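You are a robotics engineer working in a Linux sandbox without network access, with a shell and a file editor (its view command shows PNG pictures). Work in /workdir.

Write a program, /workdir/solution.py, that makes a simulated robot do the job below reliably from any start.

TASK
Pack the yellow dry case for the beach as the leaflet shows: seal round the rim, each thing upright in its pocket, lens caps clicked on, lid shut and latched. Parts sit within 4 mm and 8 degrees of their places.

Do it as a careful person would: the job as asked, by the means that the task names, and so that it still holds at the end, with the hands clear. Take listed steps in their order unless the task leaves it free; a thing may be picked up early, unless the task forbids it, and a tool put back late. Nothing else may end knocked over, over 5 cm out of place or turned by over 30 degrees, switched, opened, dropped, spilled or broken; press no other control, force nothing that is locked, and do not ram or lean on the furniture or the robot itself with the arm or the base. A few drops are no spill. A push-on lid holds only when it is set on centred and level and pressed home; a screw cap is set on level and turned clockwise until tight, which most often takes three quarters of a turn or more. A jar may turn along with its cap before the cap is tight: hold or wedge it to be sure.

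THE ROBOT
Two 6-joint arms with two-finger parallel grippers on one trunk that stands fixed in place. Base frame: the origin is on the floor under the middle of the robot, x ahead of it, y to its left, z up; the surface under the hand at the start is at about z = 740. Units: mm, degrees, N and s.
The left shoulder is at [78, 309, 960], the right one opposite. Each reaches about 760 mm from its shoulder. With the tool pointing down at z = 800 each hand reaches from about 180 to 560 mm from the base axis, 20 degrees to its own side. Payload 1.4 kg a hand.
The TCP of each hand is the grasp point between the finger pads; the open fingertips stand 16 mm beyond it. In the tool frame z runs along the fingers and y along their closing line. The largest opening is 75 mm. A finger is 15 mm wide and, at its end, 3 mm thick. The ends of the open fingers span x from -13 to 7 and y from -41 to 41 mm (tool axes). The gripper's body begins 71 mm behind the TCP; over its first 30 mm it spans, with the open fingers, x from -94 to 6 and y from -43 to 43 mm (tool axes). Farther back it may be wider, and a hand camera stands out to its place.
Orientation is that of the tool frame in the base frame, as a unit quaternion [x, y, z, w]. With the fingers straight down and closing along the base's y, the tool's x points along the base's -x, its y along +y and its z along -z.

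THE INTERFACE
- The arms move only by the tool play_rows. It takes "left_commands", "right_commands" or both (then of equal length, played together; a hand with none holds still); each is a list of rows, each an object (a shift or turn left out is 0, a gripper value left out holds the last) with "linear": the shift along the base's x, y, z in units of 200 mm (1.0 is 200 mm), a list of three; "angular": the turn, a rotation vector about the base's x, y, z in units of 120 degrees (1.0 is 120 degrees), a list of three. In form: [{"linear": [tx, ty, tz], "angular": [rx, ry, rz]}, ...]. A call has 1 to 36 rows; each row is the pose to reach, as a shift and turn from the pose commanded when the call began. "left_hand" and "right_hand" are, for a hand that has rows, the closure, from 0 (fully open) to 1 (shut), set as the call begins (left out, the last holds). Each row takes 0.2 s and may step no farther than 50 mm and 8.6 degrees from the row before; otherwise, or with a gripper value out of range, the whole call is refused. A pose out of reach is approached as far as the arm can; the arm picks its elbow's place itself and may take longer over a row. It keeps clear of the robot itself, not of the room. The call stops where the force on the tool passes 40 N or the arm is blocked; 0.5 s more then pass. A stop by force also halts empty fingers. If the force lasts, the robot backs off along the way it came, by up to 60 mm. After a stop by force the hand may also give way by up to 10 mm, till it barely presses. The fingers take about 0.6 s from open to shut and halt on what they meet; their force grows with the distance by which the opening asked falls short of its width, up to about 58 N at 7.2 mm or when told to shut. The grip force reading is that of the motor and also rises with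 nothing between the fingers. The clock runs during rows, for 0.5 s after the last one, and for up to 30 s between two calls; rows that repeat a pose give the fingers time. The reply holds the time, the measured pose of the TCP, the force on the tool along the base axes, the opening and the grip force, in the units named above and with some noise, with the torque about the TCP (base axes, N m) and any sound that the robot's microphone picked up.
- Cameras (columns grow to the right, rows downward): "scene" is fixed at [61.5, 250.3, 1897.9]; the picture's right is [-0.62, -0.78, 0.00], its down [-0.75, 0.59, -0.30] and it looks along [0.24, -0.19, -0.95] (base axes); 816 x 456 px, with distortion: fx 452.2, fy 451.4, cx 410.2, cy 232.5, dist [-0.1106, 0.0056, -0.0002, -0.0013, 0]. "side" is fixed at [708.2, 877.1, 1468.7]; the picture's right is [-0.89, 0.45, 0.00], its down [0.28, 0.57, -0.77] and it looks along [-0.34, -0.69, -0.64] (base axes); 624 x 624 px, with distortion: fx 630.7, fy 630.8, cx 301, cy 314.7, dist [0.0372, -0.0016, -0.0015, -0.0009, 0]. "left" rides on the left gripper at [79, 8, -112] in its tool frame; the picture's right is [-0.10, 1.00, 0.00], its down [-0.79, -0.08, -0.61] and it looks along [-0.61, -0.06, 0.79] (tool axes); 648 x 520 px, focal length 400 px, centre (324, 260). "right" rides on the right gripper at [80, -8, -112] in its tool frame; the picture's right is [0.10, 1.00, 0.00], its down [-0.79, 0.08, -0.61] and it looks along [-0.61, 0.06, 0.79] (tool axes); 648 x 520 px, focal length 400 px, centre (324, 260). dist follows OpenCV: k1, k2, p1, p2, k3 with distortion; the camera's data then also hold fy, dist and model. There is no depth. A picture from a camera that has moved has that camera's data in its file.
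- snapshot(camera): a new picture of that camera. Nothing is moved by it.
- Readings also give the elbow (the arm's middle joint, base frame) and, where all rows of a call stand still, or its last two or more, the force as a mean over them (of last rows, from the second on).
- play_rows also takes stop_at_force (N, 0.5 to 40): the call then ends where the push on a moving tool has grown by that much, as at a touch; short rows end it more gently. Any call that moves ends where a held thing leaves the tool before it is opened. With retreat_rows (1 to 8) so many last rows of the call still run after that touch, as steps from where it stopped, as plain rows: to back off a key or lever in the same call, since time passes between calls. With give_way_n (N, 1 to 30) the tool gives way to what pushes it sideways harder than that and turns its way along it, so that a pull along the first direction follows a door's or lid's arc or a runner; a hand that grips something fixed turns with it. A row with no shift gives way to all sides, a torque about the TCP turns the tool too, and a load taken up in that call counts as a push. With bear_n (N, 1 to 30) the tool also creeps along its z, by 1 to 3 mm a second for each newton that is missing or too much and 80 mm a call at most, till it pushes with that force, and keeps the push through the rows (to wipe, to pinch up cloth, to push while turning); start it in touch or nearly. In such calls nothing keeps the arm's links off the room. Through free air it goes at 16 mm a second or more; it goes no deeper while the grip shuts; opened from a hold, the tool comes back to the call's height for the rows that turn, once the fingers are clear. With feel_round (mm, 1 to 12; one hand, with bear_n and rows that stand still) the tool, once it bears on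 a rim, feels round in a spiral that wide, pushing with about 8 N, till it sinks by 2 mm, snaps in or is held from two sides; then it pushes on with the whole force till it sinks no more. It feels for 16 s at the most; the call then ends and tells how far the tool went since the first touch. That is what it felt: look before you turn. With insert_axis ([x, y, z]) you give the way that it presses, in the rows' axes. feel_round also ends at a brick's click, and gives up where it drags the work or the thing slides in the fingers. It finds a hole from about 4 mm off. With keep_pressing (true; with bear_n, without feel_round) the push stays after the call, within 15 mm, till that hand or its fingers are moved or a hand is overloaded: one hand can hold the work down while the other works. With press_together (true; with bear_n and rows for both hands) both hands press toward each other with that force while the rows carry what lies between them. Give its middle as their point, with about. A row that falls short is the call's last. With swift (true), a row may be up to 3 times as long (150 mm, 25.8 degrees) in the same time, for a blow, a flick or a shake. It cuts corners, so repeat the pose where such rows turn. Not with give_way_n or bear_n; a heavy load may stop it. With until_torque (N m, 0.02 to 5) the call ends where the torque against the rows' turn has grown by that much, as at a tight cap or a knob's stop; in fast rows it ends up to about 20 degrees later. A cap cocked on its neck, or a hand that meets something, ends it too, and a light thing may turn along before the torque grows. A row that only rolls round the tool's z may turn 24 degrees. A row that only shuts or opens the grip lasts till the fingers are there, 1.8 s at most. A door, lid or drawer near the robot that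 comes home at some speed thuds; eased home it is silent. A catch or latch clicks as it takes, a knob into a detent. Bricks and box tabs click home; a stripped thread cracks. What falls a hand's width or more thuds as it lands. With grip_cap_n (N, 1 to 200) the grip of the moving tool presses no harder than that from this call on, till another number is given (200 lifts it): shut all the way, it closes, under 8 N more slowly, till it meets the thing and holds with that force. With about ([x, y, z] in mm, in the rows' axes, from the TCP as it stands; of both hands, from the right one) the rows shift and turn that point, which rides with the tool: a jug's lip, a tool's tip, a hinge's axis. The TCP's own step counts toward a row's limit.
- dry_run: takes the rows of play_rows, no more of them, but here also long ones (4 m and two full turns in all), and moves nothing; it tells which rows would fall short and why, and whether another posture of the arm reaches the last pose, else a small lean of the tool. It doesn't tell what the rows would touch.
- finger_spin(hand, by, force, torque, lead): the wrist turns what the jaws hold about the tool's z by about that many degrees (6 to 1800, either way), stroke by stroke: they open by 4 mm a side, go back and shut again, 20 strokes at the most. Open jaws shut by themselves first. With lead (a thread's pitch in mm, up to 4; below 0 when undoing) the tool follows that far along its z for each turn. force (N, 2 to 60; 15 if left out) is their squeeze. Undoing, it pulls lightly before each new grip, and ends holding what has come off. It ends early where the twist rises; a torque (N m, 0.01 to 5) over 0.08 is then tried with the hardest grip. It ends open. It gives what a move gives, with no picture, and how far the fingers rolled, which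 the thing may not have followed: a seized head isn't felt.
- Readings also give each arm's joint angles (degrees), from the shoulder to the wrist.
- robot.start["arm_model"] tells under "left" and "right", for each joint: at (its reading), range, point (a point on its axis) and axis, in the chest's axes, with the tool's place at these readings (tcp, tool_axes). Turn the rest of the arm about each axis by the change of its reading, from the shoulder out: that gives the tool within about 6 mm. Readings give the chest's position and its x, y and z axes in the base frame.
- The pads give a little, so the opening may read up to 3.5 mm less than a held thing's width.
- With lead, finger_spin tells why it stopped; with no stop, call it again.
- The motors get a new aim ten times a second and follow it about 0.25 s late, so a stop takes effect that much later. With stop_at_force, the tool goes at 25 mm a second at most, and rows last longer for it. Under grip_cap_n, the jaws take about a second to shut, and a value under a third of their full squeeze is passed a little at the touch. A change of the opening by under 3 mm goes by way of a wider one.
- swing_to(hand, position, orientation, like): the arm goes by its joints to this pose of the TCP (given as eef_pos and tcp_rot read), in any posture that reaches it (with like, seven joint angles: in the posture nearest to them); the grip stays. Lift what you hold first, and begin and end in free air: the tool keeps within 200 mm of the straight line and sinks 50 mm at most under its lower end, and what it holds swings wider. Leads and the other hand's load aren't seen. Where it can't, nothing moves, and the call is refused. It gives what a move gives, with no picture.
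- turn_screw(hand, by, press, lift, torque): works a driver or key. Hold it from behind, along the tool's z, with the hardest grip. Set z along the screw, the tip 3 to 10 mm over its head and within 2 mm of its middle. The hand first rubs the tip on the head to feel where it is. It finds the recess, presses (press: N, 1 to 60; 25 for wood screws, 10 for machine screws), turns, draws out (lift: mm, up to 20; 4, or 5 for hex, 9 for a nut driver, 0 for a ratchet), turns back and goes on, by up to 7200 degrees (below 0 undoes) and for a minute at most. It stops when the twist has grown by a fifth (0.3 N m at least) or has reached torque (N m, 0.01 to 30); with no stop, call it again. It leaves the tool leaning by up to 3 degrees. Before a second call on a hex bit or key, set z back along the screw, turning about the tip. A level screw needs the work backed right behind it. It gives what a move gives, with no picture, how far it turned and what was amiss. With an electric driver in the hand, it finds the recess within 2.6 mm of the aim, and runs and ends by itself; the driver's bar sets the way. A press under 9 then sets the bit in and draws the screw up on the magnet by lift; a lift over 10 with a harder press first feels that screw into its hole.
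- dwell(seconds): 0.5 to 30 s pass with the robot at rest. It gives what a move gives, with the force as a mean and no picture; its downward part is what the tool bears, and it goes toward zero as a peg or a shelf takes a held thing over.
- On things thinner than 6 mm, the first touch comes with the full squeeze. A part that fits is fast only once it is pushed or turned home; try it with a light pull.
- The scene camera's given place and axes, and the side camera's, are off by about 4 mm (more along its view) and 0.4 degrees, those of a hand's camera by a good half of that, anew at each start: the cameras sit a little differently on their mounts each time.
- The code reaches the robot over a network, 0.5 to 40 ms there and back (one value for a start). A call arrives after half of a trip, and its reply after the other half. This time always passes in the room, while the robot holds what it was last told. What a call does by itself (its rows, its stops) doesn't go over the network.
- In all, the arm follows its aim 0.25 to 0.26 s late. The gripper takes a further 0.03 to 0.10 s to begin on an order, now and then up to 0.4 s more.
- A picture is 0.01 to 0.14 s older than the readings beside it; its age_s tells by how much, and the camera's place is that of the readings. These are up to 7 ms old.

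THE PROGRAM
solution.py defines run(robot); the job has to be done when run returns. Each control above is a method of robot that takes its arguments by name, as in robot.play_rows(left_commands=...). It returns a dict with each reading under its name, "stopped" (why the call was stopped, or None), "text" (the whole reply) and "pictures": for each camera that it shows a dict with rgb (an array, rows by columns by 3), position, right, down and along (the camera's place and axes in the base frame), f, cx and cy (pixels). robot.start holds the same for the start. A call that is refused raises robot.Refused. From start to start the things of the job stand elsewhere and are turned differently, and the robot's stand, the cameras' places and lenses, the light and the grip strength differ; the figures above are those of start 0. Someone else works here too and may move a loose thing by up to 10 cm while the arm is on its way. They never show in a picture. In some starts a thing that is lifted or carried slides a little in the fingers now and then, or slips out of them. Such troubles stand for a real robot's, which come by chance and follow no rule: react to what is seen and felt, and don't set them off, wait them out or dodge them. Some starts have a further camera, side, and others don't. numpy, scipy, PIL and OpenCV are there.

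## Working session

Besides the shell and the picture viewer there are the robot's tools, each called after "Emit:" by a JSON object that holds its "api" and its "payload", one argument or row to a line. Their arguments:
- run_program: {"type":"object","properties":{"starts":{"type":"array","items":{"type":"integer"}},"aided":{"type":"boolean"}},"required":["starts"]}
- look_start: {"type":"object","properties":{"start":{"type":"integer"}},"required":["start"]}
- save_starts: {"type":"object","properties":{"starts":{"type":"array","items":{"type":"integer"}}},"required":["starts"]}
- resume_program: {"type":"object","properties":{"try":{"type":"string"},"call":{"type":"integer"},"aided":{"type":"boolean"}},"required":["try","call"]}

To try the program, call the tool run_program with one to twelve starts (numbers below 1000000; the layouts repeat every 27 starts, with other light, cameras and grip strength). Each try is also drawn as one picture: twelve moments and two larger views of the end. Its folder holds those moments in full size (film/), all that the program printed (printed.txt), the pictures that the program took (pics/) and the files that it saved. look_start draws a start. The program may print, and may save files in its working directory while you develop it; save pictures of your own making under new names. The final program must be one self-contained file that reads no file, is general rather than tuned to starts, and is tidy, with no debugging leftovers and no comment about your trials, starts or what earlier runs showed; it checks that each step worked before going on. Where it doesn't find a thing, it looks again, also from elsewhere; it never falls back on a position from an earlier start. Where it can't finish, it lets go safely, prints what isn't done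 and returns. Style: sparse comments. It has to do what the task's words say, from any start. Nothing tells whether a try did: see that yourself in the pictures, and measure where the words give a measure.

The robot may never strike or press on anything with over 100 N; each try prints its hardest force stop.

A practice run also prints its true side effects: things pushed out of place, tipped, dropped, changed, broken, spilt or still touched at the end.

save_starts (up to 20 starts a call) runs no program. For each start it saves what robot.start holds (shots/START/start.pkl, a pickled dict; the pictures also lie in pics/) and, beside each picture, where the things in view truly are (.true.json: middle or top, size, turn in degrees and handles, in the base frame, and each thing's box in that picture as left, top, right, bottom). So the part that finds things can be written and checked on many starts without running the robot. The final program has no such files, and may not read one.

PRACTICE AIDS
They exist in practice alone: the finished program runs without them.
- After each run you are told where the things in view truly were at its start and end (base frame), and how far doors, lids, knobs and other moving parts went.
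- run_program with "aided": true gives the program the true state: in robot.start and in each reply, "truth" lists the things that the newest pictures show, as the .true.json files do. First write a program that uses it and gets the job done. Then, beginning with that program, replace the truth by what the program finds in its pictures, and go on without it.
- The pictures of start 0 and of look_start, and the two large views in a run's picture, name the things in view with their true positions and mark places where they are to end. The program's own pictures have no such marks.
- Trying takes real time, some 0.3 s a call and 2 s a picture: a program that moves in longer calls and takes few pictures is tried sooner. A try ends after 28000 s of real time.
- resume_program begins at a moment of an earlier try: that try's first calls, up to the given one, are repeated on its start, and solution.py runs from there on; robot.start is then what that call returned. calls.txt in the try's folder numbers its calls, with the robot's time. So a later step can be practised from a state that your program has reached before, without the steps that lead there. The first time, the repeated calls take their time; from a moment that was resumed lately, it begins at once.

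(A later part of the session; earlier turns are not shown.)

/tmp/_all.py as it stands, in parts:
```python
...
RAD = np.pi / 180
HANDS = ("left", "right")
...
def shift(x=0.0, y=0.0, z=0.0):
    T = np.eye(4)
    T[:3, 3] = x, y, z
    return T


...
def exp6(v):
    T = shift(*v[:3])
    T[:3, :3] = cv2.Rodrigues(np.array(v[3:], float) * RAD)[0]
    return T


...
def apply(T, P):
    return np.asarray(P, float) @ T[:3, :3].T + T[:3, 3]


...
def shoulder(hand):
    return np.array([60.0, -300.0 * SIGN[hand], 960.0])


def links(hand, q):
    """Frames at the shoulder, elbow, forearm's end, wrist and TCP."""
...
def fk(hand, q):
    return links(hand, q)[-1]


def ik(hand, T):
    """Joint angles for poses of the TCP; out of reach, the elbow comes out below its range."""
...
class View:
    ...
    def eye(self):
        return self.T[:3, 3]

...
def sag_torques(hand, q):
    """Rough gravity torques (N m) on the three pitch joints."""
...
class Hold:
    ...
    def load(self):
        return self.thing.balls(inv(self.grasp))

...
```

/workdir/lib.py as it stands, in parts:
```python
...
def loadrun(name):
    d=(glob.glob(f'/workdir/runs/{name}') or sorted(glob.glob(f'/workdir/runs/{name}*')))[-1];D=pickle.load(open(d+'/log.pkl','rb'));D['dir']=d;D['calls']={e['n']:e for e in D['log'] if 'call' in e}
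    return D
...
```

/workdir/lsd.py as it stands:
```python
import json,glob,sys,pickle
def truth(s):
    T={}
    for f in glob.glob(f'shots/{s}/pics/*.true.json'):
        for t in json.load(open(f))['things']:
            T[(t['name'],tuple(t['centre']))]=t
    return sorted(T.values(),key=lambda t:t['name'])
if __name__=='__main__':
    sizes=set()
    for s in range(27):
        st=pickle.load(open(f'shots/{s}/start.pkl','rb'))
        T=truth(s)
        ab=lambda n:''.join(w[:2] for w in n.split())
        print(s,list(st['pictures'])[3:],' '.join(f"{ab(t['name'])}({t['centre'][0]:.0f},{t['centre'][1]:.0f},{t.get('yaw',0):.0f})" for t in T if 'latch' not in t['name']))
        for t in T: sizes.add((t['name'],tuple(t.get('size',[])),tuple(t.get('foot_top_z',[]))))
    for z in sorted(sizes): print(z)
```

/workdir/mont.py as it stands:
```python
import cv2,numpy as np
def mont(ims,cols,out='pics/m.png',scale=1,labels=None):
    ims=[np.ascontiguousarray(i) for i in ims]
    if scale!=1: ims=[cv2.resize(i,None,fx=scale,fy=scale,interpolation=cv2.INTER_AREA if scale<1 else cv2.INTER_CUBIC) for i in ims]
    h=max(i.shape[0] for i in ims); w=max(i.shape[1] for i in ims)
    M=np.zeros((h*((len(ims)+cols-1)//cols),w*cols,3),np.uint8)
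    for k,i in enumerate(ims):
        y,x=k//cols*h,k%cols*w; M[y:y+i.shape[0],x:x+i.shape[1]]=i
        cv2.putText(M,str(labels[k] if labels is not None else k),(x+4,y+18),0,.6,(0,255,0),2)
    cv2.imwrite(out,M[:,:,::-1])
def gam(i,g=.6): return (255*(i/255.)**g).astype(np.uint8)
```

```bash
cd /workdir; cat src/h_pack.py
```

```text
# ---------------------------------------------------------------- taking and setting down

# Offsets, along and across the pads, at which a thing is tried on its pocket.
PROBES = [(-0.6, 0), (-3, 0), (2, 0), (-1, 1.6), (-1, -1.6), (-6, 0), (5, 0)]


def view_tool(view):
    return view.T @ inv(view.mount)


def close_on(hold, T, dip=0):
    """Brings the open fingers round the thing, which is at T, and grips it."""
    arm, grip = hold.arm, T @ hold.reach
    if not arm.move(grip, 7):
        arm.settle(grip, 0.8, 2)
    NOTE("at grip", miss=gap(arm.pose, grip))
    if norm(gap(arm.pose, grip)[:3]) > 5:
        raise Setback("the fingers met something at the %s" % hold.thing.name)
    if dip:
        arm.creep((0, 0, -dip), 1.5)
    slid = gap(inv(hold.reach), inv(arm.pose) @ T) * (1, 0, 1, 0, 1, 0)
    arm.grip(0, 5)
    hold.grasp = hold.first_grasp = inv(nudged(inv(hold.grasp), slid))
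    NOTE("gripped", width=arm.opening, slid=slid, force=arm.state[arm.hand + "_grip_force"])
    check_grip(hold)


def find_again(world, thing):
    """Looks for the stand if the thing was in it, and for the thing itself unless the stand has been moved."""
    was, stand = thing.T, world.find("stand")
    if thing in world.riders(stand):
        world.seek(stand)
    if norm(gap(was, thing.T)) < 8:
        world.seek(thing, [was])


def take(world, hold):
    """Looks at the thing from above its grasp, grips it and lifts it clear."""
    arm, thing = hold.arm, hold.thing
    planned = thing.T
    thing.failed_grips.append(planned @ hold.reach)
    wide = min(hold.opening + 25, 75)
    hover = arm.retreat(planned @ hold.reach, world.solids(arm), hold.opening)
    if arm_clearance(arm.hand, ik(arm.hand, hover), wide, world.solids(arm))[0] < 8:
        wide = hold.opening
    arm.travel(hover, world.solids(arm), wide)
    view = arm.look()
    slot = world.slot_of(thing)
    T = world.spot(view, thing, 0, arm) if slot is None else world.spot_in_slot(view, thing, slot, arm)
    if T is None and world.stands_free(thing):
        T = world.spot(view, thing, 40, arm)
    if T is None:
        raise Missing("the %s is not where it was" % thing.name)
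    world.check_others(view, arm, thing)
    turn = yaw_of(inv(T) @ planned)
    world.put(thing, T @ rot(2, turn - wrap(turn, thing.shape.turn or 1)))
    grip, others = thing.T @ hold.reach, world.solids(arm, [thing])
    above = nudged(grip, gap(planned @ hold.reach, hover) * 0.75)
    room = arm_clearance(arm.hand, ik(arm.hand, np.array([above, grip])), hold.opening, others).min()
    if norm(gap(planned, thing.T)) > 25 or room < -2.5 or arm.slack(grip) < 1.2:
        NOTE("elsewhere", d=gap(planned, thing.T), room=round(room, 1), slack=round(float(arm.slack(grip)), 1))
        raise Setback("the %s needs another grasp" % thing.name)
    arm.move(above, 8, hold.opening)
    close_on(hold, thing.T, 4 * (thing.centre[2] - thing.foot[2] < 3))
    thing.failed_grips.pop()
    if thing.name == "phone":
        world.find("stand").shape = BARE_STAND
    lifted = shift(z=world.sunk(thing) + 6) @ grip
    arm.move(lifted, 4, hold=0)
    check_grip(hold)
    arm.move(arm.retreat(lifted, others, hold.width, hold.load, 35), 10)
    check_grip(hold)
    fit_held(world, hold, arm.look())


def take_behind_lid(world, hold):
    """Takes the thing while the other hand holds the lid up, and waits aside while the lid is laid back."""
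    arm, helper, lid = hold.arm, world.other(hold.arm), Flap(world)
    poses = lid.grab(helper, *hold.lid_plan)
    try:
        if not lid.follow(helper, poses):
            raise Setback("the lid does not come up")
        take(world, hold)
    finally:
        with suppress(Setback):
            if hold.is_held:
                aside = fk(arm.hand, (0, -15, 95, 80, 0, ik(arm.hand, arm.pose)[5]))
                arm.travel(aside, world.solids(arm, [hold.thing]), load=hold.load, pace=30)
            else:
                back_off(world, arm, hold.opening)
                world.park(arm)
        lid.follow(helper, poses[::-1])
        lid.release(helper)
        lid.angle = LID_OPEN
        world.park(helper)


def check_grip(hold):
    if not hold.is_held:
        raise Setback("the %s is not in the fingers" % hold.thing.name)


def fit_held(world, hold, view):
    """Finds how the thing sits between the pads: from the last three pictures or, if it has slid, from this one."""
    thing, pads, first = hold.thing, shift(z=10), inv(hold.first_grasp)
    is_seal = thing.name == "seal"
    near, far = (1.7, 0.45, 1.5, 0.6, 1.3, 0.4), (4, 0.4, 4, 0.6, 8, 0.4)
    if is_seal:
        near, far = (1.5, 0.2, 1, 1, 1, 0.5), (4, 0.3, 3, 6, 6, 1)
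    source = shape_source(view, thing.shape, world.screens(hold.arm, [thing]), view_tool(view), GREY if is_seal else None)
    hold.views = hold.views[-2:] * (not is_seal) + [source]
    fit = Fit(hold.views, first, near, pads)
    kept, slid = Fit([source], fit.T, np.multiply(near, 0.1), pads), Fit([source], first, far, pads)
    NOTE("held", name=thing.name, kept=round(kept.quality, 2), slid=round(slid.quality, 2), d=fit.step @ fit.basis, wide=(slid.step @ slid.basis)[::2], fit=fit)
    if slid.quality * min(slid.count / max(kept.count, 1), 1) > max(kept.quality + 0.22, 0.6):
        NOTE("SLID", name=thing.name, fit=slid)
        fit, hold.views = slid, [source]
    hold.grasp = inv(fit.T)


def look_in_case(world, hold):
    """One picture that shows both the held thing and the case; gives the case's pose."""
    arm, thing = hold.arm, hold.thing
    view = arm.look()
    fit_held(world, hold, view)
    fit = world.fit_case(view, Thing(thing.name, hold.pose).solids(), [thing])
    return world.correct(arm, copy(view), fit) if fit else world.case


def aligned(hold, goal):
    """The tool pose that puts the thing at the goal; a round one keeps the turn it has."""
    if hold.thing.shape.is_round:
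        goal = goal @ rot(2, yaw_of(inv(goal) @ hold.pose))
    return goal @ hold.grasp


def back_off(world, arm, opening):
    arm.relax()
    arm.grip(opening, 4)
    arm.move(arm.retreat(arm.pose, world.solids(arm), arm.asked + 3), 7)


def let_go(world, hold, spare=4.0):
    hold.thing.T, hold.first_grasp = hold.pose, None
    back_off(world, hold.arm, max(hold.width, hold.arm.opening) + spare)


def is_upended(view, name, T, screens):
    """Whether the marks show that the thing is the other way up than T has it; None if neither end is in view."""
    a, b = TOP_MARKS[name]
    x, y = np.mgrid[-a:a:0.4, -b:b:0.4]
    for side, z in ((1, SHAPES[name].height), (-1, 0)):
        patch = apply(T, np.dstack([x, y, z + 0 * x]))
        ray = apply(inv(T), view.eye) - (0, 0, z)
        if side * ray[2] > 0.35 * norm(ray) and view.sees(patch.reshape(-1, 3), screens).all():
            image = cv2.GaussianBlur(View.sample(view.image, view.project(patch)).sum(2), (0, 0), 1)
            marks = [cv2.morphologyEx(image, kind, np.ones((11, 11))) for kind in (cv2.MORPH_TOPHAT, cv2.MORPH_BLACKHAT)]
            NOTE("ends", name=name, side=side, marks=round(float(np.max(marks) / np.median(image)), 2))
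            return (np.max(marks) > 0.22 * np.median(image)) == (side < 0)
    return None


def pass_on(world, hold, onward):
    """Holds the thing out; the other hand looks at it and takes it over, unless it proves to be upside down."""
    giver, taker, thing = hold.arm, onward.arm, hold.thing
    world.park(taker)
    giver.travel(onward.meeting @ hold.grasp, world.solids(giver, [thing]), load=hold.load, pace=30)
    check_grip(hold)
    fit_held(world, hold, giver.look())
    held = Thing(thing.name, hold.pose)
    solids = world.fixtures([thing]) + arm_solids(giver.hand, ik(giver.hand, giver.pose), hold.width)
    taker.travel(held.T @ onward.grasp @ shift(z=-HOVER), solids + held.solids(), onward.opening, pace=30)
    check_grip(hold)
    view = taker.look()
    fit = Fit([shape_source(view, thing.shape, solids[1:], ground=None)], held.T, (3.5, 3.5, 5, 0.7, 0.7, 0.7), shift(*held.centre))
    NOTE("meet", name=thing.name, d=fit.step @ fit.basis, fit=fit)
    seen = fit.T if fit.quality > 0.5 else held.T
    if thing.may_be_upended and thing.name in TOP_MARKS:
        upended = is_upended(view, thing.name, seen, solids[1:])
        thing.may_be_upended = upended is None
        if upended:
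            hold.grasp = hold.first_grasp = shift(z=thing.shape.height) @ rot(0, 180) @ hold.grasp
            hold.views = []
            taker.travel(park_pose(taker.hand), solids + held.solids())
            return False
    taker.move(seen @ onward.grasp @ shift(z=-0.75 * HOVER), 8)
    close_on(onward, seen)
    hold.first_grasp = None
    giver.grip(hold.width + 8, 5)
    giver.move(giver.pose @ shift(z=-HOVER), 7)
    check_grip(onward)
    solids = world.fixtures([thing]) + arm_solids(taker.hand, ik(taker.hand, taker.pose), onward.width)
    giver.travel(park_pose(giver.hand), solids + held.solids())
    check_grip(onward)
    fit_held(world, onward, taker.look())
    return True


def set_down(world, hold):
    """Leaves the thing in a safe place. With no way there it lets go as low as it can, and gives False."""
    arm, thing = hold.arm, hold.thing
    solids = world.solids(arm, [thing])
    for rest in plan_rests(world, hold):
        rise = world.sunk(Thing(thing.name, rest)) + 5
        above = shift(z=rise) @ rest @ hold.grasp
        with suppress(Setback):
            arm.travel(arm.retreat(above, solids, hold.width, hold.load, 25), solids, load=hold.load, pace=30)
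            arm.move(above, 8)
            arm.settle(above, 0.5, 2)
            arm.sway((0, 0, -rise - 4), 0.6, 14)
            check_grip(hold)
            let_go(world, hold, 10)
            thing.T = rest
            return True
        if not hold.is_held:
            return False
    poses = np.array([shift(z=-d) @ arm.pose for d in range(0, 500, 3)])
    room = arm_clearance(arm.hand, ik(arm.hand, poses), hold.width, solids, hold.load)
    arm.move(poses[np.argmax((room < 2) | (arm.slack(poses) < 2))], 6)
    let_go(world, hold, 10)
    return False


def bring_over(world, hold, mouth):
    """Carries the thing to a little above the mouth, a pose in the case's frame."""
    arm = hold.arm
    solids = world.solids(arm, [hold.thing])

    def merit(rise):
        T = shift(z=rise) @ world.case @ mouth @ hold.grasp
        room = arm_clearance(arm.hand, ik(arm.hand, T), hold.width, solids, hold.load)[0]
        return min(room, 16) + 10 * min(arm.slack(T), 3)

    rise = max(range(8, 50, 4), key=merit)
    arm.travel(shift(z=rise) @ world.case @ mouth @ hold.grasp, solids, load=hold.load, pace=30)
    check_grip(hold)
    seen = look_in_case(world, hold) @ mouth
    arm.settle(aligned(hold, shift(z=rise) @ seen), 2, 1)
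    arm.settle(aligned(hold, shift(z=6) @ seen), 1, 1)


def press_home(arm, step, clicks, most):
    """Presses step by step until a click is heard or the command leads the arm by that much."""
    for _ in range(9):
        if arm.clicks > clicks or norm(gap(arm.read, arm.command)[:3]) > most or arm.creep(step, 2):
            break
        NOTE("press", lead=gap(arm.read, arm.command), f=arm.force)
    return arm.clicks > clicks


def try_mouth(hold, mouth, offset, feels):
    """Lowers the thing into the mouth, or feels round for it, and on home; lifts it again and gives False if it sticks."""
    arm, depth = hold.arm, DEPTHS[hold.thing.name]

    def sunk():
        check_grip(hold)
        return -(inv(mouth) @ hold.pose)[2, 3]

    aside = shift(*apply(rot(2, yaw_of(arm.pose @ rot(2, -90))), (*offset[::-1], 0)))
    arm.settle(aside @ aligned(hold, shift(z=3) @ mouth), 0.4, 3)
    NOTE("over", off=log6(inv(mouth) @ hold.pose), lead=gap(arm.read, arm.command))
    above, clicks = arm.command, arm.clicks
    check_grip(hold)
    if feels:
        arm.play([arm.command] * 3, bear_n=3, feel_round=4, insert_axis=[0, 0, -1])
        arm.command = arm.read
    else:
        arm.sway((0, 0, -9.5), 1.2, 24)
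    NOTE("down", feels=feels, off=log6(inv(mouth) @ hold.pose), lead=gap(arm.read, arm.command))
    if "cap" in hold.thing.name:
        if sunk() > 1.5 and press_home(arm, (0, 0, -4), clicks, 14):
            return True
    elif sunk() > 3:
        if sunk() < depth - 4:
            arm.sway((0, 0, -6), 0.8, 10)
        if sunk() > 7:
            arm.sway((0, 0, sunk() - depth - 3), 0.6, 12)
            NOTE("home", off=log6(inv(mouth) @ hold.pose), lead=gap(arm.read, arm.command))
            if sunk() > depth - 4:
                return True
    arm.play(arm.line(shift(z=3) @ above, 3))
    arm.command = arm.read if feels else arm.command
    arm.sync()
    return False


def insert(world, hold):
    """Lines the thing up over its pocket, or a cap over its lens, and puts it home."""
    arm = hold.arm
    place = inv(world.case) @ hold.goal @ shift(z=DEPTHS[hold.thing.name])
    for k, offset in enumerate(PROBES):
        if k:
            arm.creep((0, 0, 6), 4, hold=0)
            hold.views = []
        bring_over(world, hold, place)
        mouth = look_in_case(world, hold) @ place
        if any(try_mouth(hold, mouth, offset, feels) for feels in (False, True)):
            let_go(world, hold)
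            return
    raise Setback("the %s does not go in" % hold.thing.name)


def lay_seal(world, hold):
    """Starts the seal over the rim, its far side first, as deep as the inner finger allows, and lets it slide down."""
    arm = hold.arm
    place = inv(world.case) @ hold.goal @ shift(z=DEPTHS["seal"])
    bring_over(world, hold, place)
    for height in (4, 2.5):
        mouth = look_in_case(world, hold) @ place
        arm.settle(aligned(hold, shift(z=height) @ mouth), 0.25)
        NOTE("over", off=log6(inv(mouth) @ hold.pose), lead=gap(arm.read, arm.command))
    arm.sway((0, 0, -8), 0.8, 30, 0.3)
    for _ in range(3):
        NOTE("down", off=log6(inv(mouth) @ hold.pose), lead=gap(arm.read, arm.command))
        miss = gap(arm.pose, aligned(hold, mouth))
        if miss[2] < 3 and hold.is_held:
            arm.sway(miss * (1, 1, 0, 0, 0, 1), 2, 24, 0.6)
    let_go(world, hold, 10)


def seat_seal(world, seal):
    """Takes the seal by the tab at its higher end and works that end down."""
    lies = inv(world.case) @ seal.T
    place = flat(0, 0, yaw_of(lies) - wrap(yaw_of(lies), 180), LEDGE_Z)
    solids = world.fixtures([seal]) + Thing("seal", world.case @ place).solids()[:4]
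    end, yaw, tilt = np.mgrid[-150:151:300, 0:181:180, -30:46:5].reshape(3, -1)
    grasps = np.array([dipped(x, 0, 4, *turn) for x, *turn in zip(end - 11 * np.sin(tilt * RAD) * np.cos(yaw * RAD), yaw, tilt)])
    costs = np.array([pose_costs(arm, world.case @ place @ grasps, np.full(len(grasps), 29), solids, 20)
                      for arm in world.arms]) + (tilt / 32) ** 2 - end * lies[2, 0]
    which, k = np.unravel_index(costs.argmin(), costs.shape)
    if not np.isfinite(costs.min()):
        raise Setback("no hand gets at the seal's tabs")
    arm, grasp = world.arms[which], grasps[k]
    NOTE("plan", name="tab", hand=arm.hand, end=end[k], tilt=tilt[k], lies=log6(inv(place) @ lies))
    world.park(world.other(arm))
    arm.travel(arm.retreat(seal.T @ grasp, world.solids(arm), 29), world.solids(arm), 29)
    view = arm.look()
    fit = world.fit_case(view)
    case = world.correct(arm, view, fit) if fit else world.case
    arm.move(case @ lies @ grasp, 7)
    arm.settle(case @ lies @ grasp, 0.8, 2)
    arm.grip(13, 5)
    home = case @ place @ grasp
    high = gap(home, arm.pose)[2]
    arm.settle(shift(z=high) @ home, 0.4, 2)
    arm.sway((0, 0, -high - 4), 2, 35, 0.5)
    NOTE("down", off=gap(home, arm.pose), lead=gap(arm.read, arm.command))
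    back_off(world, arm, 29)


def is_seated(world, arm, thing, place):
    """Looks whether the thing sits right down in its place, a pose in the case's frame, and notes where it is."""
    is_seal, views, seen = thing.name == "seal", [], []
    play, allowed = ((0.5, 0.5, 0.1, 0.1, 0.1, 0.2), 3) if is_seal else ((1, 0.8, 0.6, 4, 2, 0.7), 10)
    thing.T = world.case @ place
    for attempt in range(2 if is_seal else 4):
        if is_seal:
            view, case = world.view_case(apply(place, (0, 0, 15)), arm)
        else:
            view = world.look_at(thing.centre, 250, [thing], views, arm)[1] if attempt else arm.look()
            fit = world.fit_case(view, doubt=1.5)
            case = fit.T if fit else world.case
        views.append(view)
        # A pocket's rim could pass for the foot of a thing that stands on the foam.
        rim = [Solid(case, (-LIP[0], -LIP[1], 0), (*LIP, FOAM_Z + 3))] * (not is_seal)
        source = shape_source(view, thing.shape, world.screens(arm, [thing]) + rim, ground=FOAM if is_seal else None)
        fits = [Fit([source], case @ shift(z=rise) @ place, spread) for rise, spread in (
            (0, play), (6, (1, 1, 5, 2, 2, 0.7)), (16, (2, 2, 5, 2, 2, 1)))]
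        best = max(fits, key=lambda f: f.quality + (0.12 if is_seal else 0.3) * (f is fits[0]))
        high = (thing.balls(inv(case) @ best.T) - thing.balls(place))[:, 2].max()
        NOTE("inspect", name=thing.name, qs=np.array([100 * f.quality for f in fits]), high=round(high, 1), fit=best)
        if best.quality > 0.45:
            if high < allowed:
                return True
            seen.append((best.quality, world.case @ inv(case) @ best.T))
    thing.T = max(seen, key=lambda s: s[0], default=(0, thing.T))[1]
    return False


def plans_with_lid(world, gives):
    """Runs of holds in which one hand takes the thing while the other keeps the lid upright."""
    thing, lid = gives[0].thing, Flap(world)
    for helper in world.arms:
        cost, yaw, angles, tilts = lid.plan(helper, LID_UPRIGHT)
        if np.isfinite(cost):
            solids = world.fixtures([thing], lid=False) + lid_solids(world.case @ lid_frame(LID_UPRIGHT + 5))
            solids += arm_solids(helper.hand, ik(helper.hand, lid.tool(LID_UPRIGHT, yaw, tilts[-1])), lid.width)
            chain = plan_holds(world, gives, [world.other(helper)], solids)
            if chain:
                chain[0].lid_plan = yaw, angles, tilts
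                chain[-1].cost += LID_COST
                yield chain


def choose_holds(world, place):
    """The cheapest run of holds for a thing of the place's kind; one that lies in the case goes first."""
    things = [thing for thing in world.loose if thing.name == place[0]]
    things = [thing for thing in things if world.surface(thing.centre)[1] == FOAM] or things
    options = [plan_gives(world, thing, place) for thing in things]
    chains = list(filter(None, (plan_holds(world, gives, world.arms, world.fixtures([gives[0].thing])) for gives in options)))
    for gives in options:
        if not any(chain[-1].cost < LID_COST + 3 for chain in chains):
            chains += plans_with_lid(world, gives)
    return min(chains, key=lambda chain: chain[-1].cost, default=None), things[0]


def recover(world, holds):
    """Frees the hands after a setback, and finds the thing again if it has got away."""
    thing, is_lost = holds[0].thing, any(hold.first_grasp is not None for hold in holds)
    hints = [thing.T] + [hold.goal for hold in holds if hold.goal is not None]
    for hold in sorted(holds[-2:], key=lambda h: h.is_held):
        if hold.is_held:
            with suppress(Setback):
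                world.park(world.other(hold.arm))
            hold.arm.move(shift(z=30) @ hold.arm.pose, 5)
            is_lost = not set_down(world, hold)
        if hold.first_grasp is not None:
            thing.T = hold.pose
            thing.T = shift(z=min(world.surface(thing.centre)[0] - thing.foot[2], 0)) @ thing.T
        back_off(world, hold.arm, hold.opening)
    NOTE("ck", world=world)
    if is_lost:
        was = thing.T
        world.seek(thing, hints)
        if thing.name == "phone" and thing.T[:3, 0] @ was[:3, 0] < 0 and lean_of(thing.T) > 40:
            # The phone's two long edges look alike, but in toppling it keeps its heading.
            thing.T = thing.T @ shift(z=thing.shape.height) @ rot(1, 180)


def carry(world, holds, place):
    """Passes the held thing from hand to hand until one can put it in; the holds are added to the list."""
    for _ in range(7):
        if holds[-1].goal is not None:
            return (lay_seal if place[0] == "seal" else insert)(world, holds[-1])
        chain = plan_passes(world, holds[-1:], plan_gives(world, holds[0].thing, place))
        if not chain:
            break
        holds.append(chain[1])
        if not pass_on(world, *chain[:2]):
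            holds.pop()
    raise Setback("the %s cannot change hands" % place[0])


def pack(world, place):
    """Brings one thing to its place and sees that it sits there."""
    doubts = 0
    for _ in range(12):
        chain, thing = choose_holds(world, place)
        if not chain:
            doubts += 1
            if doubts > 2:
                raise Setback("no hand can bring the %s to its place" % place[0])
            NOTE("SETBACK", why="no plan")
            find_again(world, thing)
            continue
        thing, holds = chain[0].thing, chain[:1]
        world.scene, thing.origin = world.view_scene(), thing.centre[:2]
        NOTE("plan", name=thing.name, hand=chain[0].arm.hand, cost=round(chain[-1].cost, 1), passes=len(chain) - 1, tilt=round(180 - lean_of(chain[0].grasp)))
        try:
            (take_behind_lid if holds[0].lid_plan else take)(world, holds[0])
            carry(world, holds, place)
        except Missing:
            NOTE("SETBACK", why="missing")
            find_again(world, thing)
            continue
        except Setback as trouble:
            NOTE("SETBACK", why=str(trouble))
            recover(world, holds)
            continue
        arm, seat = holds[-1].arm, flat(*place[1:3], yaw_of(inv(world.case) @ holds[-1].goal), place[3])
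        is_home = is_seated(world, arm, thing, seat)
        for _ in range(3 * (thing.name == "seal")):
            if not is_home:
                seat_seal(world, thing)
                is_home = is_seated(world, arm, thing, seat)
        if is_home:
            world.loose.remove(thing)
            world.filled.append(place)
            NOTE("ck", world=world)
            return
    raise Setback("the %s does not stay in its place" % place[0])
```

```bash
cd /workdir; export OMP_NUM_THREADS=1; rm -f /tmp/kal.pkl; sed -i "s/02\[2-7\]/02[2-8]/" kal.py; time python3 - "[]" < kal.py
cat > kb.py <<'E'
from lib import *
from scipy.optimize import least_squares
R=pickle.load(open('/tmp/kal.pkl','rb'))
G=dict(off=[1.6,1.2,1.4,4,3,4],sag=[.03,.08,.5],base=[10]*3,tool=[10]*3,trot=[3,3],gain=[.03]*6,link=[5]*3,brot=[2,2])
def model(h,Q,S,p):
    z=lambda k:p.get(k,np.zeros(len(G[k])))
    q=Q+z('off')+[0,.3,.3,0,0,0]+np.c_[np.zeros(len(Q)),(z('sag')+[0,.14,.2])*S,np.zeros((len(Q),2))]+z('gain')*(Q-[0,20,90,50,0,0])
    top,el,fo,wr,T=links(h,q);T=T.copy();l=z('link')
    T[:,:3,3]+=l[0]*top[:,:3,2]+l[1]*el[:,:3,2]+l[2]*fo[:,:3,2]
    return shift(*z('base')+shoulder(h))@exp6([0,0,0,*z('brot'),0])@shift(*-shoulder(h))@T@exp6([*z('tool'),*z('trot'),0])
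def fit(case,ev,h,keys,scale=3):
    c=[e for e in ev if e[1]==h and e[0]=='c'];s=[e for e in ev if e[1]==h and e[0]=='s']
    Q=ik(h,np.array([e[2] for e in c+s]));S=np.array([sag_torques(h,q) for q in Q]);seen=np.array([e[3] for e in c]);sp=np.concatenate([G[k] for k in keys])*scale
    un=lambda x:dict(zip(keys,np.split(x,np.cumsum([len(G[k]) for k in keys])[:-1])))
    def res(x):
        T=inv(case)@model(h,Q,S,un(x));D=T[:len(c)]@seen
        a=np.c_[D[:,:3,3],Rotation.from_matrix(D[:,:3,:3]).as_rotvec()/RAD]
        b=np.array([apply(t,e[3])-e[4] for t,e in zip(T[len(c):],s)]).reshape(-1,3)
        return a,b
    def f(x):
        a,b=res(x);return np.r_[(a/[1.1,1.1,.9,.2,.2,.2]).ravel(),b.ravel()/2,x/sp]
    r=least_squares(f,sp*0,x_scale=sp,loss='soft_l1');a,b=res(r.x)
    return un(r.x),r.cost,a,b,Q
if __name__=='__main__':
  for keys in (['off','sag'],*[['off','sag',k] for k in('base','tool','trot','gain','link','brot')],['off','sag','tool','trot'],list(G)):
    out=[(n,h,*fit(case,ev,h,keys)) for n,_,case,ev in R if n[:3]>='027' for h in HANDS if sum(e[1]==h for e in ev)>10]
    A=np.vstack([o[4] for o in out]);B=np.vstack([o[5] for o in out])
    print(keys[2:],len(out),'cost',round(sum(o[3] for o in out)),np.sqrt((A**2).mean(0)),np.sqrt((B**2).mean(0)))
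    print('    std',{k:np.std([o[2][k] for o in out],0) for k in keys})
    for o in out:
        if o[0]=='028_start5' and o[1]=='right': print('    s5',round(o[3]),o[2],flush=True)
E
time python3 - < kb.py | sed 's/array//g'
```

```text
[] 47 cost 4877 [1.92 1.97 0.98 0.23 0.27 0.16] [8.74 4.67 2.49]
    std {'off': ([1.08, 3.32, 3.03, 3.65, 1.69, 2.4 ]), 'sag': ([0.1 , 0.21, 0.66])}
    s5 352 {'off': ([ -3.57,  10.35, -12.22,  11.35,   2.87,  -5.09]), 'sag': ([-0.25,  0.08,  3.27])}
['base'] 47 cost 2399 [1.15 1.04 0.84 0.12 0.15 0.14] [5.32 2.27 1.53]
    std {'off': ([0.46, 0.8 , 0.85, 2.78, 1.62, 2.34]), 'sag': ([0.03, 0.11, 0.24]), 'base': ([11.18,  3.34,  2.56])}
    s5 117 {'off': ([-0.18, -0.64, -2.37, 10.21,  2.26, -1.76]), 'sag': ([ 0.05,  0.26, -0.21]), 'base': ([39.28, -5.97, -9.1 ])}
['tool'] 47 cost 4400 [1.63 1.62 0.97 0.24 0.27 0.17] [8.99 4.4  2.  ]
    std {'off': ([1.12, 2.9 , 2.95, 3.8 , 1.69, 2.44]), 'sag': ([0.08, 0.2 , 0.99]), 'tool': ([0.62, 0.6 , 3.2 ])}
    s5 320 {'off': ([ -3.81,   7.64, -11.84,  11.49,   2.88,  -5.35]), 'sag': ([-0.17,  0.02,  5.29]), 'tool': ([-1.95,  0.16, 14.65])}
['trot'] 47 cost 4673 [1.9  1.88 0.99 0.21 0.26 0.16] [8.78 4.57 2.47]
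    std {'off': ([1.08, 3.33, 3.13, 3.6 , 1.68, 2.39]), 'sag': ([0.1 , 0.2 , 0.66]), 'trot': ([0.15, 0.11])}
    s5 347 {'off': ([ -3.49,  10.49, -12.33,  11.33,   2.69,  -4.98]), 'sag': ([-0.26,  0.1 ,  3.16]), 'trot': ([-0.27,  0.15])}
['gain'] 47 cost 3913 [1.41 1.33 0.97 0.22 0.27 0.23] [5.61 3.22 2.73]
    std {'off': ([0.73, 2.73, 3.54, 3.97, 1.67, 2.4 ]), 'sag': ([0.08, 0.11, 0.65]), 'gain': ([0.02, 0.01, 0.01, 0.01, 0.  , 0.  ])}
    s5 275 {'off': ([ -0.77,  11.14, -11.23,  11.25,   2.78,  -4.85]), 'sag': ([-0.33, -0.08,  2.98]), 'gain': ([-0.06, -0.  , -0.02, -0.02, -0.  , -0.  ])}
['link'] 47 cost 4377 [1.86 1.77 1.   0.19 0.24 0.17] [8.72 4.73 1.64]
    std {'off': ([1.08, 1.62, 2.4 , 3.13, 1.69, 2.4 ]), 'sag': ([0.05, 0.21, 0.79]), 'link': ([2.13, 3.53, 3.88])}
    s5 321 {'off': ([ -3.47,   2.79, -11.15,  11.67,   2.9 ,  -4.99]), 'sag': ([-0.  ,  0.43,  4.6 ]), 'link': ([ 0.24,  8.19, 21.45])}
['brot'] 47 cost 4255 [1.64 1.7  0.87 0.22 0.3  0.15] [6.65 4.2  2.68]
    std {'off': ([1.09, 4.29, 3.35, 3.65, 1.62, 2.39]), 'sag': ([0.1 , 0.16, 0.74]), 'brot': ([0.62, 0.78])}
    s5 306 {'off': ([ -3.6 ,  14.66, -14.47,  11.17,   3.16,  -5.09]), 'sag': ([-0.26,  0.48,  3.25]), 'brot': ([ 2.4, -3.3])}
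['tool', 'trot'] 47 cost 4229 [1.64 1.58 0.97 0.22 0.27 0.16] [9.06 4.41 1.97]
    std {'off': ([1.11, 2.86, 3.01, 3.73, 1.67, 2.42]), 'sag': ([0.08, 0.2 , 0.97]), 'tool': ([0.63, 0.56, 3.2 ]), 'trot': ([0.17, 0.11])}
    s5 314 {'off': ([ -3.72,   7.38, -12.06,  11.28,   2.75,  -5.25]), 'sag': ([-0.17,  0.15,  4.99]), 'tool': ([-2.57, -0.33, 14.68]), 'trot': ([-0.21,  0.25])}
['base', 'tool', 'trot', 'gain', 'link', 'brot'] 47 cost 1325 [0.91 0.74 0.56 0.08 0.1  0.11] [4.19 1.64 1.12]
    std {'off': ([0.47, 0.56, 0.75, 2.87, 1.53, 2.3 ]), 'sag': ([0.02, 0.09, 0.29]), 'base': ([12.11,  2.53,  2.77]), 'tool': ([0.29, 0.27, 0.88]), 'trot': ([0.06, 0.08]), 'gain': ([0.  , 0.01, 0.01, 0.01, 0.  , 0.  ]), 'link': ([1.97, 1.95, 1.49]), 'brot': ([0.18, 0.36])}
    s5 89 {'off': ([-0.01,  1.44, -1.79,  9.7 ,  2.51, -1.48]), 'sag': ([ 0.01, -0.02,  0.68]), 'base': ([46.56, -3.27, -4.99]), 'tool': ([-1.32,  0.2 ,  1.21]), 'trot': ([ 0.1 , -0.06]), 'gain': ([ 0.  ,  0.02,  0.02,  0.02, -0.02,  0.  ]), 'link': ([-8.09, -6.47, -6.48]), 'brot': ([ 0.19, -0.56])}
real	0m4.535s
user	0m4.252s
sys	0m0.161s

real	0m38.279s
user	0m38.197s
sys	0m0.058s
```

```bash
cd /workdir; export OMP_NUM_THREADS=1; cat > /tmp/k2.py <<'E'
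from kb import *
G['base']=[15,8,6]
rows=[]
for n,_,case,ev in R:
  if n[:3]<'026': continue
  D=loadrun(n)
  for h in HANDS:
    if sum(e[1]==h for e in ev)<=14: continue
    p,cost,a,b,Q=fit(case,ev,h,['off','sag','base'],1.5)
    T0=shift(*D['start'][h+'_eef_pos']);T0[:3,:3]=Rotation.from_quat(D['start'][h+'_tcp_rot']).as_matrix();q0=ik(h,T0)
    d=model(h,q0[None],sag_torques(h,q0)[None],p)[0,:3,3]-T0[:3,3]
    rows.append((h,p,d,q0))
    if n[:3]=='028': print(n,h,p['off'].round(1),p['sag'],p['base'].round(1),'start',d.round(1),'med spot',np.median(abs(b),0).round(1) if len(b) else '')
pickle.dump(rows,open('/tmp/rows.pkl','wb'))
for h in HANDS:
    r=[x for x in rows if x[0]==h];X=np.array([np.r_[x[1]['off'],x[1]['sag'],1] for x in r]);Y=np.array([x[1]['base'] for x in r])
    C=np.linalg.lstsq(X,Y,rcond=None)[0];print(h,len(r));print(C.T,(Y-X@C).std(0));print('start resid',np.mean([x[2] for x in r],0),np.std([x[2] for x in r],0));print(X.mean(0),X.std(0))
    q0=r[0][3];print(q0);print(np.array([(fk(h,q0+e*.1)-fk(h,q0))[:3,3]*-10 for e in np.eye(6)]).T)
E
python3 - < /tmp/k2.py
```

```text
028_start12 left [ 0.9 -1.  -0.5  3.6 -2.6 -1.9] [ 0.03 -0.06  0.2 ] [15.1  2.4 -3.5] start [  3.2 -11.7  -0.7] med spot [1.3 0.4 1.9]
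028_start12 right [ 0.3  0.6 -1.   1.4 -1.3  1.7] [-0.02 -0.02  0.09] [ 6.5 -2.4  2. ] start [ 3.1 -5.5 -0.6] med spot [2.1 1.  0.7]
028_start15 left [ 0.3 -0.  -1.4 -0.3  0.5  4.4] [-0.03  0.12  0.03] [-0.6 -4.   0.4] start [-2.3  1.4 -1.3] med spot [2.  2.2 0.8]
028_start15 right [-0.2 -0.7 -1.1  0.3  0.5  5. ] [0.03 0.01 0.25] [ 3.6 -3.6 -1.1] start [ 1.8  0.3 -0.1] med spot [0.6 0.4 1.1]
028_start16 left [ 0.4 -1.1 -0.6 -1.3 -1.   0.4] [ 0.04 -0.04 -0.02] [-6.  -0.8 -1.1] start [-2.3 -3.3 -0. ] med spot [1.8 1.8 1.5]
028_start16 right [ 1.1  0.2 -1.5  0.8 -3.1 -0.5] [-0.01  0.03  0.3 ] [4.1 1.1 0.4] start [ 0.5 -1.8  1.8] med spot [2.2 0.7 0.2]
028_start17 left [-0.3 -1.3  0.7 -1.5  1.6 -0.2] [ 0.06 -0.11  0.34] [-0.5 -2.9  2.1] start [ 1.3 -0.2 -0.6] med spot [1.1 1.1 1.3]
028_start17 right [ 0.1  0.5 -0.8 -2.8 -1.9 -0.3] [-0.   -0.05  0.29] [-12.6   1.2   3.9] start [-3.7 -7.8 -0.2] med spot [5.  0.7 1.9]
028_start18 left [-0.2 -1.4 -0.5 -1.   2.2  2.5] [ 0.06 -0.06  0.41] [-3.  -6.  -2.4] start [ 1.9 -1.  -1.5] med spot [1.3 2.8 2.1]
028_start18 right [-0.1 -0.3 -0.3  2.5  0.1 -1. ] [ 0.02 -0.02  0.22] [14.8 -0.7 -0.6] start [ 3.3  6.8 -1.7] med spot [1.3 4.2 1. ]
028_start20 left [ 0.1 -1.1 -0.7 -1.4  1.3 -2.5] [0.06 0.04 0.25] [-4.  -2.4  1. ] start [ 0.3 -1.8 -1.1] med spot [2.3 2.8 0.8]
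028_start20 right [ 0.9 -0.6 -1.3 -3.  -1.6 -1.5] [ 0.04 -0.02  0.24] [-11.4   0.   -0. ] start [-0.4  6.4 -0.9] med spot [0.8 1.3 0.4]
028_start21 left [-0.1  0.3 -1.5 -3.3  1.1 -0.2] [ 0.   -0.05  0.09] [-16.4   0.2   2. ] start [-1.2 -7.5 -0.6] med spot [0.9 1.  0.9]
028_start21 right [-0.4 -0.5 -1.9  2.7 -0.1  1.3] [0.03 0.07 0.39] [ 6.9  1.  -3.7] start [-1.8  7.4 -0.1] med spot [1.2 2.4 0.7]
028_start23 left [ 0.1 -1.  -0.8  1.1 -0.2 -2.2] [ 0.04 -0.    0.28] [ 6.4  2.  -1.3] start [0.1 1.9 0.3] med spot [1.4 0.6 1.1]
028_start23 right [ 0.6  0.5 -1.1  0.5 -2.5 -2.8] [-0.01 -0.02  0.42] [2.9 2.5 1.6] start [-0.2 -2.9  0.9] med spot [1.9 0.1 0.8]
028_start24 left [ 0.1 -1.3 -0.3  0.9  0.7  3. ] [0.04 0.02 0.34] [ 6.6 -4.5 -1.4] start [-0.5  3.  -0.5] med spot [2.7 2.8 1. ]
028_start24 right [ 0.   0.6 -1.6 -2.9 -0.5  3.8] [-0.02  0.03 -0.1 ] [-12.7  -3.    3.3] start [-1.5 -8.9  0.2] med spot [1.9 0.5 0.4]
028_start26 left [ 0.5 -0.1 -1.7 -2.5 -2.   2.2] [ 0.    0.13 -0.35] [-10.8   1.6   2.5] start [-2.1 -2.8  0. ] med spot [2.4 1.  1.3]
028_start26 right [ 0.9 -0.3 -1.2  0.5 -4.   0.6] [0.   0.02 0.07] [ 0.3  4.  -0.4] start [-5.3 -1.   1.7] med spot [2.7 2.8 1.2]
028_start28 left [ 0.9  0.2 -1.   1.8 -2.9 -1.4] [-0.   -0.02 -0.04] [ 6.4  4.8 -0.2] start [-0.8  4.7  1.1] med spot [1.  1.7 0.9]
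028_start28 right [-0.1  0.1 -0.2  1.   0.  -0.3] [-0.   -0.08  0.06] [ 7.1 -0.6  2.4] start [ 1.4  2.4 -0.2] med spot [1.7 2.8 0.3]
028_start5 left [ 0.  -0.9 -1.   1.4  0.6  2.9] [0.02 0.05 0.31] [ 7.6 -3.  -2.3] start [-0.3 -3.9 -0.6] med spot [2.2 1.3 1.6]
028_start5 right [-0.2 -0.4 -1.7 10.1  2.3 -1.7] [ 0.05  0.1  -0.04] [39.  -6.4 -8.8] start [ 7.4 20.4 -0. ] med spot [6.2 1.1 1.2]
left 24
[[ -3.16   1.53   4.44   4.35  -0.42   0.01  18.04  22.2    0.44   5.54]
 [ -6.25   0.52  -0.5   -0.19  -2.87  -0.71 -21.79   1.34   3.07   0.68]
 [ -0.3    5.08   3.49  -0.57  -0.08  -0.05  50.92  20.03  -0.02   4.65]] [0.36 0.35 0.25]
start resid [-0.19 -1.1  -0.38] [1.54 3.66 0.68]
[ 0.18 -0.83 -0.69  0.03 -0.19  0.21  0.03 -0.01  0.21  1.  ] [0.41 0.55 0.57 1.82 1.53 2.28 0.03 0.06 0.22 0.  ]
[-33.36  19.87  83.57  76.37  -0.29 -33.25]
[[-3.49 -0.13  3.49  3.5  -1.6  -0.  ]
 [-4.51  0.09 -2.29 -2.31 -2.42 -0.77]
 [-0.    5.34  3.77 -0.63  0.43  0.  ]]
right 22
[[  6.21  -0.32   5.88   3.86   2.17   0.34 -57.12  33.08   6.93   6.65]
 [ -4.76  -3.06  -0.66  -0.    -2.37  -0.59 -38.82  -8.74   0.3   -2.08]
 [  0.1    4.74   2.88  -0.69  -0.06   0.12  31.35  14.57   1.56   3.27]] [0.49 0.38 0.4 ]
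start resid [-0.2   1.04  0.08] [3.02 7.56 1.06]
[ 0.22  0.03 -1.26  0.75 -1.   -0.2   0.    0.01  0.18  1.  ] [0.49 0.51 0.58 3.5  1.65 2.23 0.02 0.06 0.16 0.  ]
[-33.2    3.83  98.25  77.6   -0.48 -32.98]
[[-2.8  -0.44  3.4   3.51 -1.59 -0.  ]
 [-3.47  0.29 -2.23 -2.3  -2.43 -0.77]
 [-0.    4.09  3.78 -0.62  0.44  0.01]]
```

```bash
cd /workdir; export OMP_NUM_THREADS=1; cat > /tmp/k3.py <<'E'
import kb
from kb import *
m0=kb.model
def mk(mask,qref):
    def model(h,Q,S,p):
        d=fk(h,qref+p['off']*mask)[:3,3]-fk(h,qref)[:3,3]
        return shift(*-d)@m0(h,Q,S,p)
    return model
G['base']=[3,3,3]
W=np.array([0,0,0,1,1,1]);A6=np.ones(6)
for mask,qref,keys in [(W,(0,20,85,75,0,0),[]),(A6,(0,20,85,75,0,0),[]),(A6,(0,0,90,90,0,0),[]),(W,(0,20,85,75,0,0),['base']),(A6,(0,0,90,90,0,0),['base']),*[(W,(0,20,85,75,0,0),[k]) for k in('tool','trot','gain','link','brot')],(W,(0,20,85,75,0,0),['base','tool','trot','gain','link','brot'])]:
    kb.model=mk(mask,np.array(qref,float));keys=['off','sag']+keys
    out=[(n,h,*fit(case,ev,h,keys,1.5)) for n,_,case,ev in R if n[:3]>='027' for h in HANDS if sum(e[1]==h for e in ev)>10]
    A=np.vstack([o[4] for o in out]);B=np.vstack([o[5] for o in out])
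    print(mask.sum(),qref,keys[2:],'cost',round(sum(o[3] for o in out)),np.sqrt((A**2).mean(0)),np.median(abs(B),0),np.sqrt((B**2).mean(0)))
    print('    mean',{k:np.mean([o[2][k] for o in out],0)*(100 if k=='gain' else 1) for k in keys})
    print('    std',{k:np.std([o[2][k] for o in out],0)*(100 if k=='gain' else 1) for k in keys},flush=True)
E
python3 - < /tmp/k3.py | sed 's/array//g'
```

```text
3 (0, 20, 85, 75, 0, 0) [] cost 2930 [1.31 1.14 0.85 0.14 0.17 0.16] [2.01 1.96 1.12] [5.23 3.31 1.68]
    mean {'off': ([ 0.05, -0.65, -0.82,  0.31, -0.56, -0.2 ]), 'sag': ([0.03, 0.01, 0.17])}
    std {'off': ([0.18, 0.51, 0.55, 2.85, 1.58, 2.41]), 'sag': ([0.03, 0.07, 0.24])}
6.0 (0, 20, 85, 75, 0, 0) [] cost 3141 [1.46 1.28 1.02 0.14 0.16 0.14] [1.14 2.17 1.24] [4.85 2.97 2.04]
    mean {'off': ([ 0.18, -0.42,  0.65,  0.02, -0.59, -0.09]), 'sag': ([-0.  , -0.19,  0.26])}
    std {'off': ([0.47, 0.48, 0.53, 2.59, 1.63, 2.33]), 'sag': ([0.02, 0.07, 0.2 ])}
6.0 (0, 0, 90, 90, 0, 0) [] cost 3070 [1.39 1.35 0.94 0.13 0.16 0.14] [1.29 2.13 1.07] [4.86 3.15 1.9 ]
    mean {'off': ([ 0.15, -0.77,  0.81, -0.12, -0.58, -0.12]), 'sag': ([ 0.02, -0.18,  0.32])}
    std {'off': ([0.4 , 0.66, 0.62, 2.59, 1.62, 2.36]), 'sag': ([0.02, 0.07, 0.22])}
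3 (0, 20, 85, 75, 0, 0) ['base'] cost 2449 [1.16 1.04 0.84 0.12 0.15 0.14] [1.65 1.28 1.02] [5.32 2.32 1.55]
    mean {'off': ([ 0.18, -0.45, -0.95,  0.33, -0.59, -0.09]), 'sag': ([ 0.02, -0.  ,  0.2 ]), 'base': ([ 0.32, -1.68,  0.15])}
    std {'off': ([0.45, 0.63, 0.6 , 2.78, 1.62, 2.34]), 'sag': ([0.03, 0.06, 0.2 ]), 'base': ([2.02, 3.08, 1.63])}
6.0 (0, 0, 90, 90, 0, 0) ['base'] cost 2464 [1.16 1.04 0.84 0.12 0.15 0.14] [1.61 1.36 0.99] [5.33 2.34 1.54]
    mean {'off': ([ 0.18, -0.51, -0.8 ,  0.4 , -0.59, -0.09]), 'sag': ([ 0.02, -0.03,  0.22]), 'base': ([ 1.78, -0.97,  4.36])}
    std {'off': ([0.46, 0.63, 0.58, 2.77, 1.62, 2.35]), 'sag': ([0.03, 0.06, 0.19]), 'base': ([1.52, 1.75, 1.53])}
3 (0, 20, 85, 75, 0, 0) ['tool'] cost 2610 [1.13 0.96 0.8  0.14 0.16 0.16] [2.24 1.71 0.97] [5.34 3.15 1.54]
    mean {'off': ([ 0.05, -0.65, -0.82,  0.31, -0.56, -0.21]), 'sag': ([0.03, 0.01, 0.15]), 'tool': ([-0.75,  0.23, -0.42])}
    std {'off': ([0.21, 0.55, 0.53, 2.82, 1.58, 2.41]), 'sag': ([0.03, 0.08, 0.33]), 'tool': ([0.37, 0.41, 1.59])}
3 (0, 20, 85, 75, 0, 0) ['trot'] cost 2743 [1.25 1.1  0.84 0.14 0.15 0.15] [1.99 1.95 1.14] [5.19 3.27 1.68]
    mean {'off': ([ 0.05, -0.69, -0.81,  0.35, -0.57, -0.21]), 'sag': ([0.03, 0.  , 0.17]), 'trot': ([-0.02, -0.06])}
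    std {'off': ([0.17, 0.51, 0.54, 2.86, 1.58, 2.41]), 'sag': ([0.03, 0.07, 0.22]), 'trot': ([0.08, 0.09])}
3 (0, 20, 85, 75, 0, 0) ['gain'] cost 2621 [1.2  1.09 0.81 0.13 0.16 0.16] [1.63 1.71 0.99] [4.85 3.04 1.65]
    mean {'off': ([ 0.01, -0.37, -0.64,  0.33, -0.55, -0.2 ]), 'sag': ([-0.  , -0.02,  0.06]), 'gain': ([-0.11, -0.03, -0.46, -0.43, -0.35, -0.01])}
    std {'off': ([0.2 , 0.33, 0.51, 2.83, 1.57, 2.41]), 'sag': ([0.02, 0.06, 0.37]), 'gain': ([0.42, 0.36, 0.44, 0.69, 0.32, 0.06])}
3 (0, 20, 85, 75, 0, 0) ['link'] cost 2750 [1.28 1.15 0.81 0.13 0.16 0.16] [1.85 1.71 0.99] [5.01 2.77 1.54]
    mean {'off': ([ 0.08, -0.26, -1.02,  0.5 , -0.57, -0.18]), 'sag': ([ 0.02, -0.04,  0.19]), 'link': ([-0.79, -1.  , -0.6 ])}
    std {'off': ([0.19, 0.55, 0.49, 2.88, 1.58, 2.4 ]), 'sag': ([0.03, 0.08, 0.35]), 'link': ([1.43, 1.24, 1.74])}
3 (0, 20, 85, 75, 0, 0) ['brot'] cost 2409 [1.21 1.04 0.7  0.13 0.15 0.14] [1.63 1.28 1.25] [5.08 2.44 1.94]
    mean {'off': ([ 0.07, -0.47, -0.67,  0.33, -0.48, -0.13]), 'sag': ([ 0.02, -0.04,  0.18]), 'brot': ([-0.19, -0.29])}
    std {'off': ([0.16, 0.78, 0.52, 2.86, 1.45, 2.35]), 'sag': ([0.02, 0.07, 0.27]), 'brot': ([0.39, 0.3 ])}
3 (0, 20, 85, 75, 0, 0) ['base', 'tool', 'trot', 'gain', 'link', 'brot'] cost 1368 [0.92 0.75 0.56 0.09 0.1  0.11] [0.7  0.76 0.89] [4.27 1.65 1.13]
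    mean {'off': ([ 0.17,  0.25, -0.74,  0.28, -0.54, -0.08]), 'sag': ([ 0.  , -0.04,  0.23]), 'base': ([ 0.93, -0.93,  0.03]), 'tool': ([-0.79,  0.12,  0.27]), 'trot': ([-0.01, -0.06]), 'gain': ([-0.15,  0.52,  0.15,  0.14, -0.7 , -0.02]), 'link': ([-0.87,  0.  , -1.18]), 'brot': ([-0.02, -0.7 ])}
    std {'off': ([0.43, 0.41, 0.52, 2.89, 1.52, 2.3 ]), 'sag': ([0.01, 0.05, 0.19]), 'base': ([1.53, 2.94, 0.95]), 'tool': ([0.28, 0.27, 0.82]), 'trot': ([0.06, 0.08]), 'gain': ([0.28, 0.42, 0.41, 0.38, 0.29, 0.04]), 'link': ([1.31, 1.55, 1.37]), 'brot': ([0.16, 0.33])}
```

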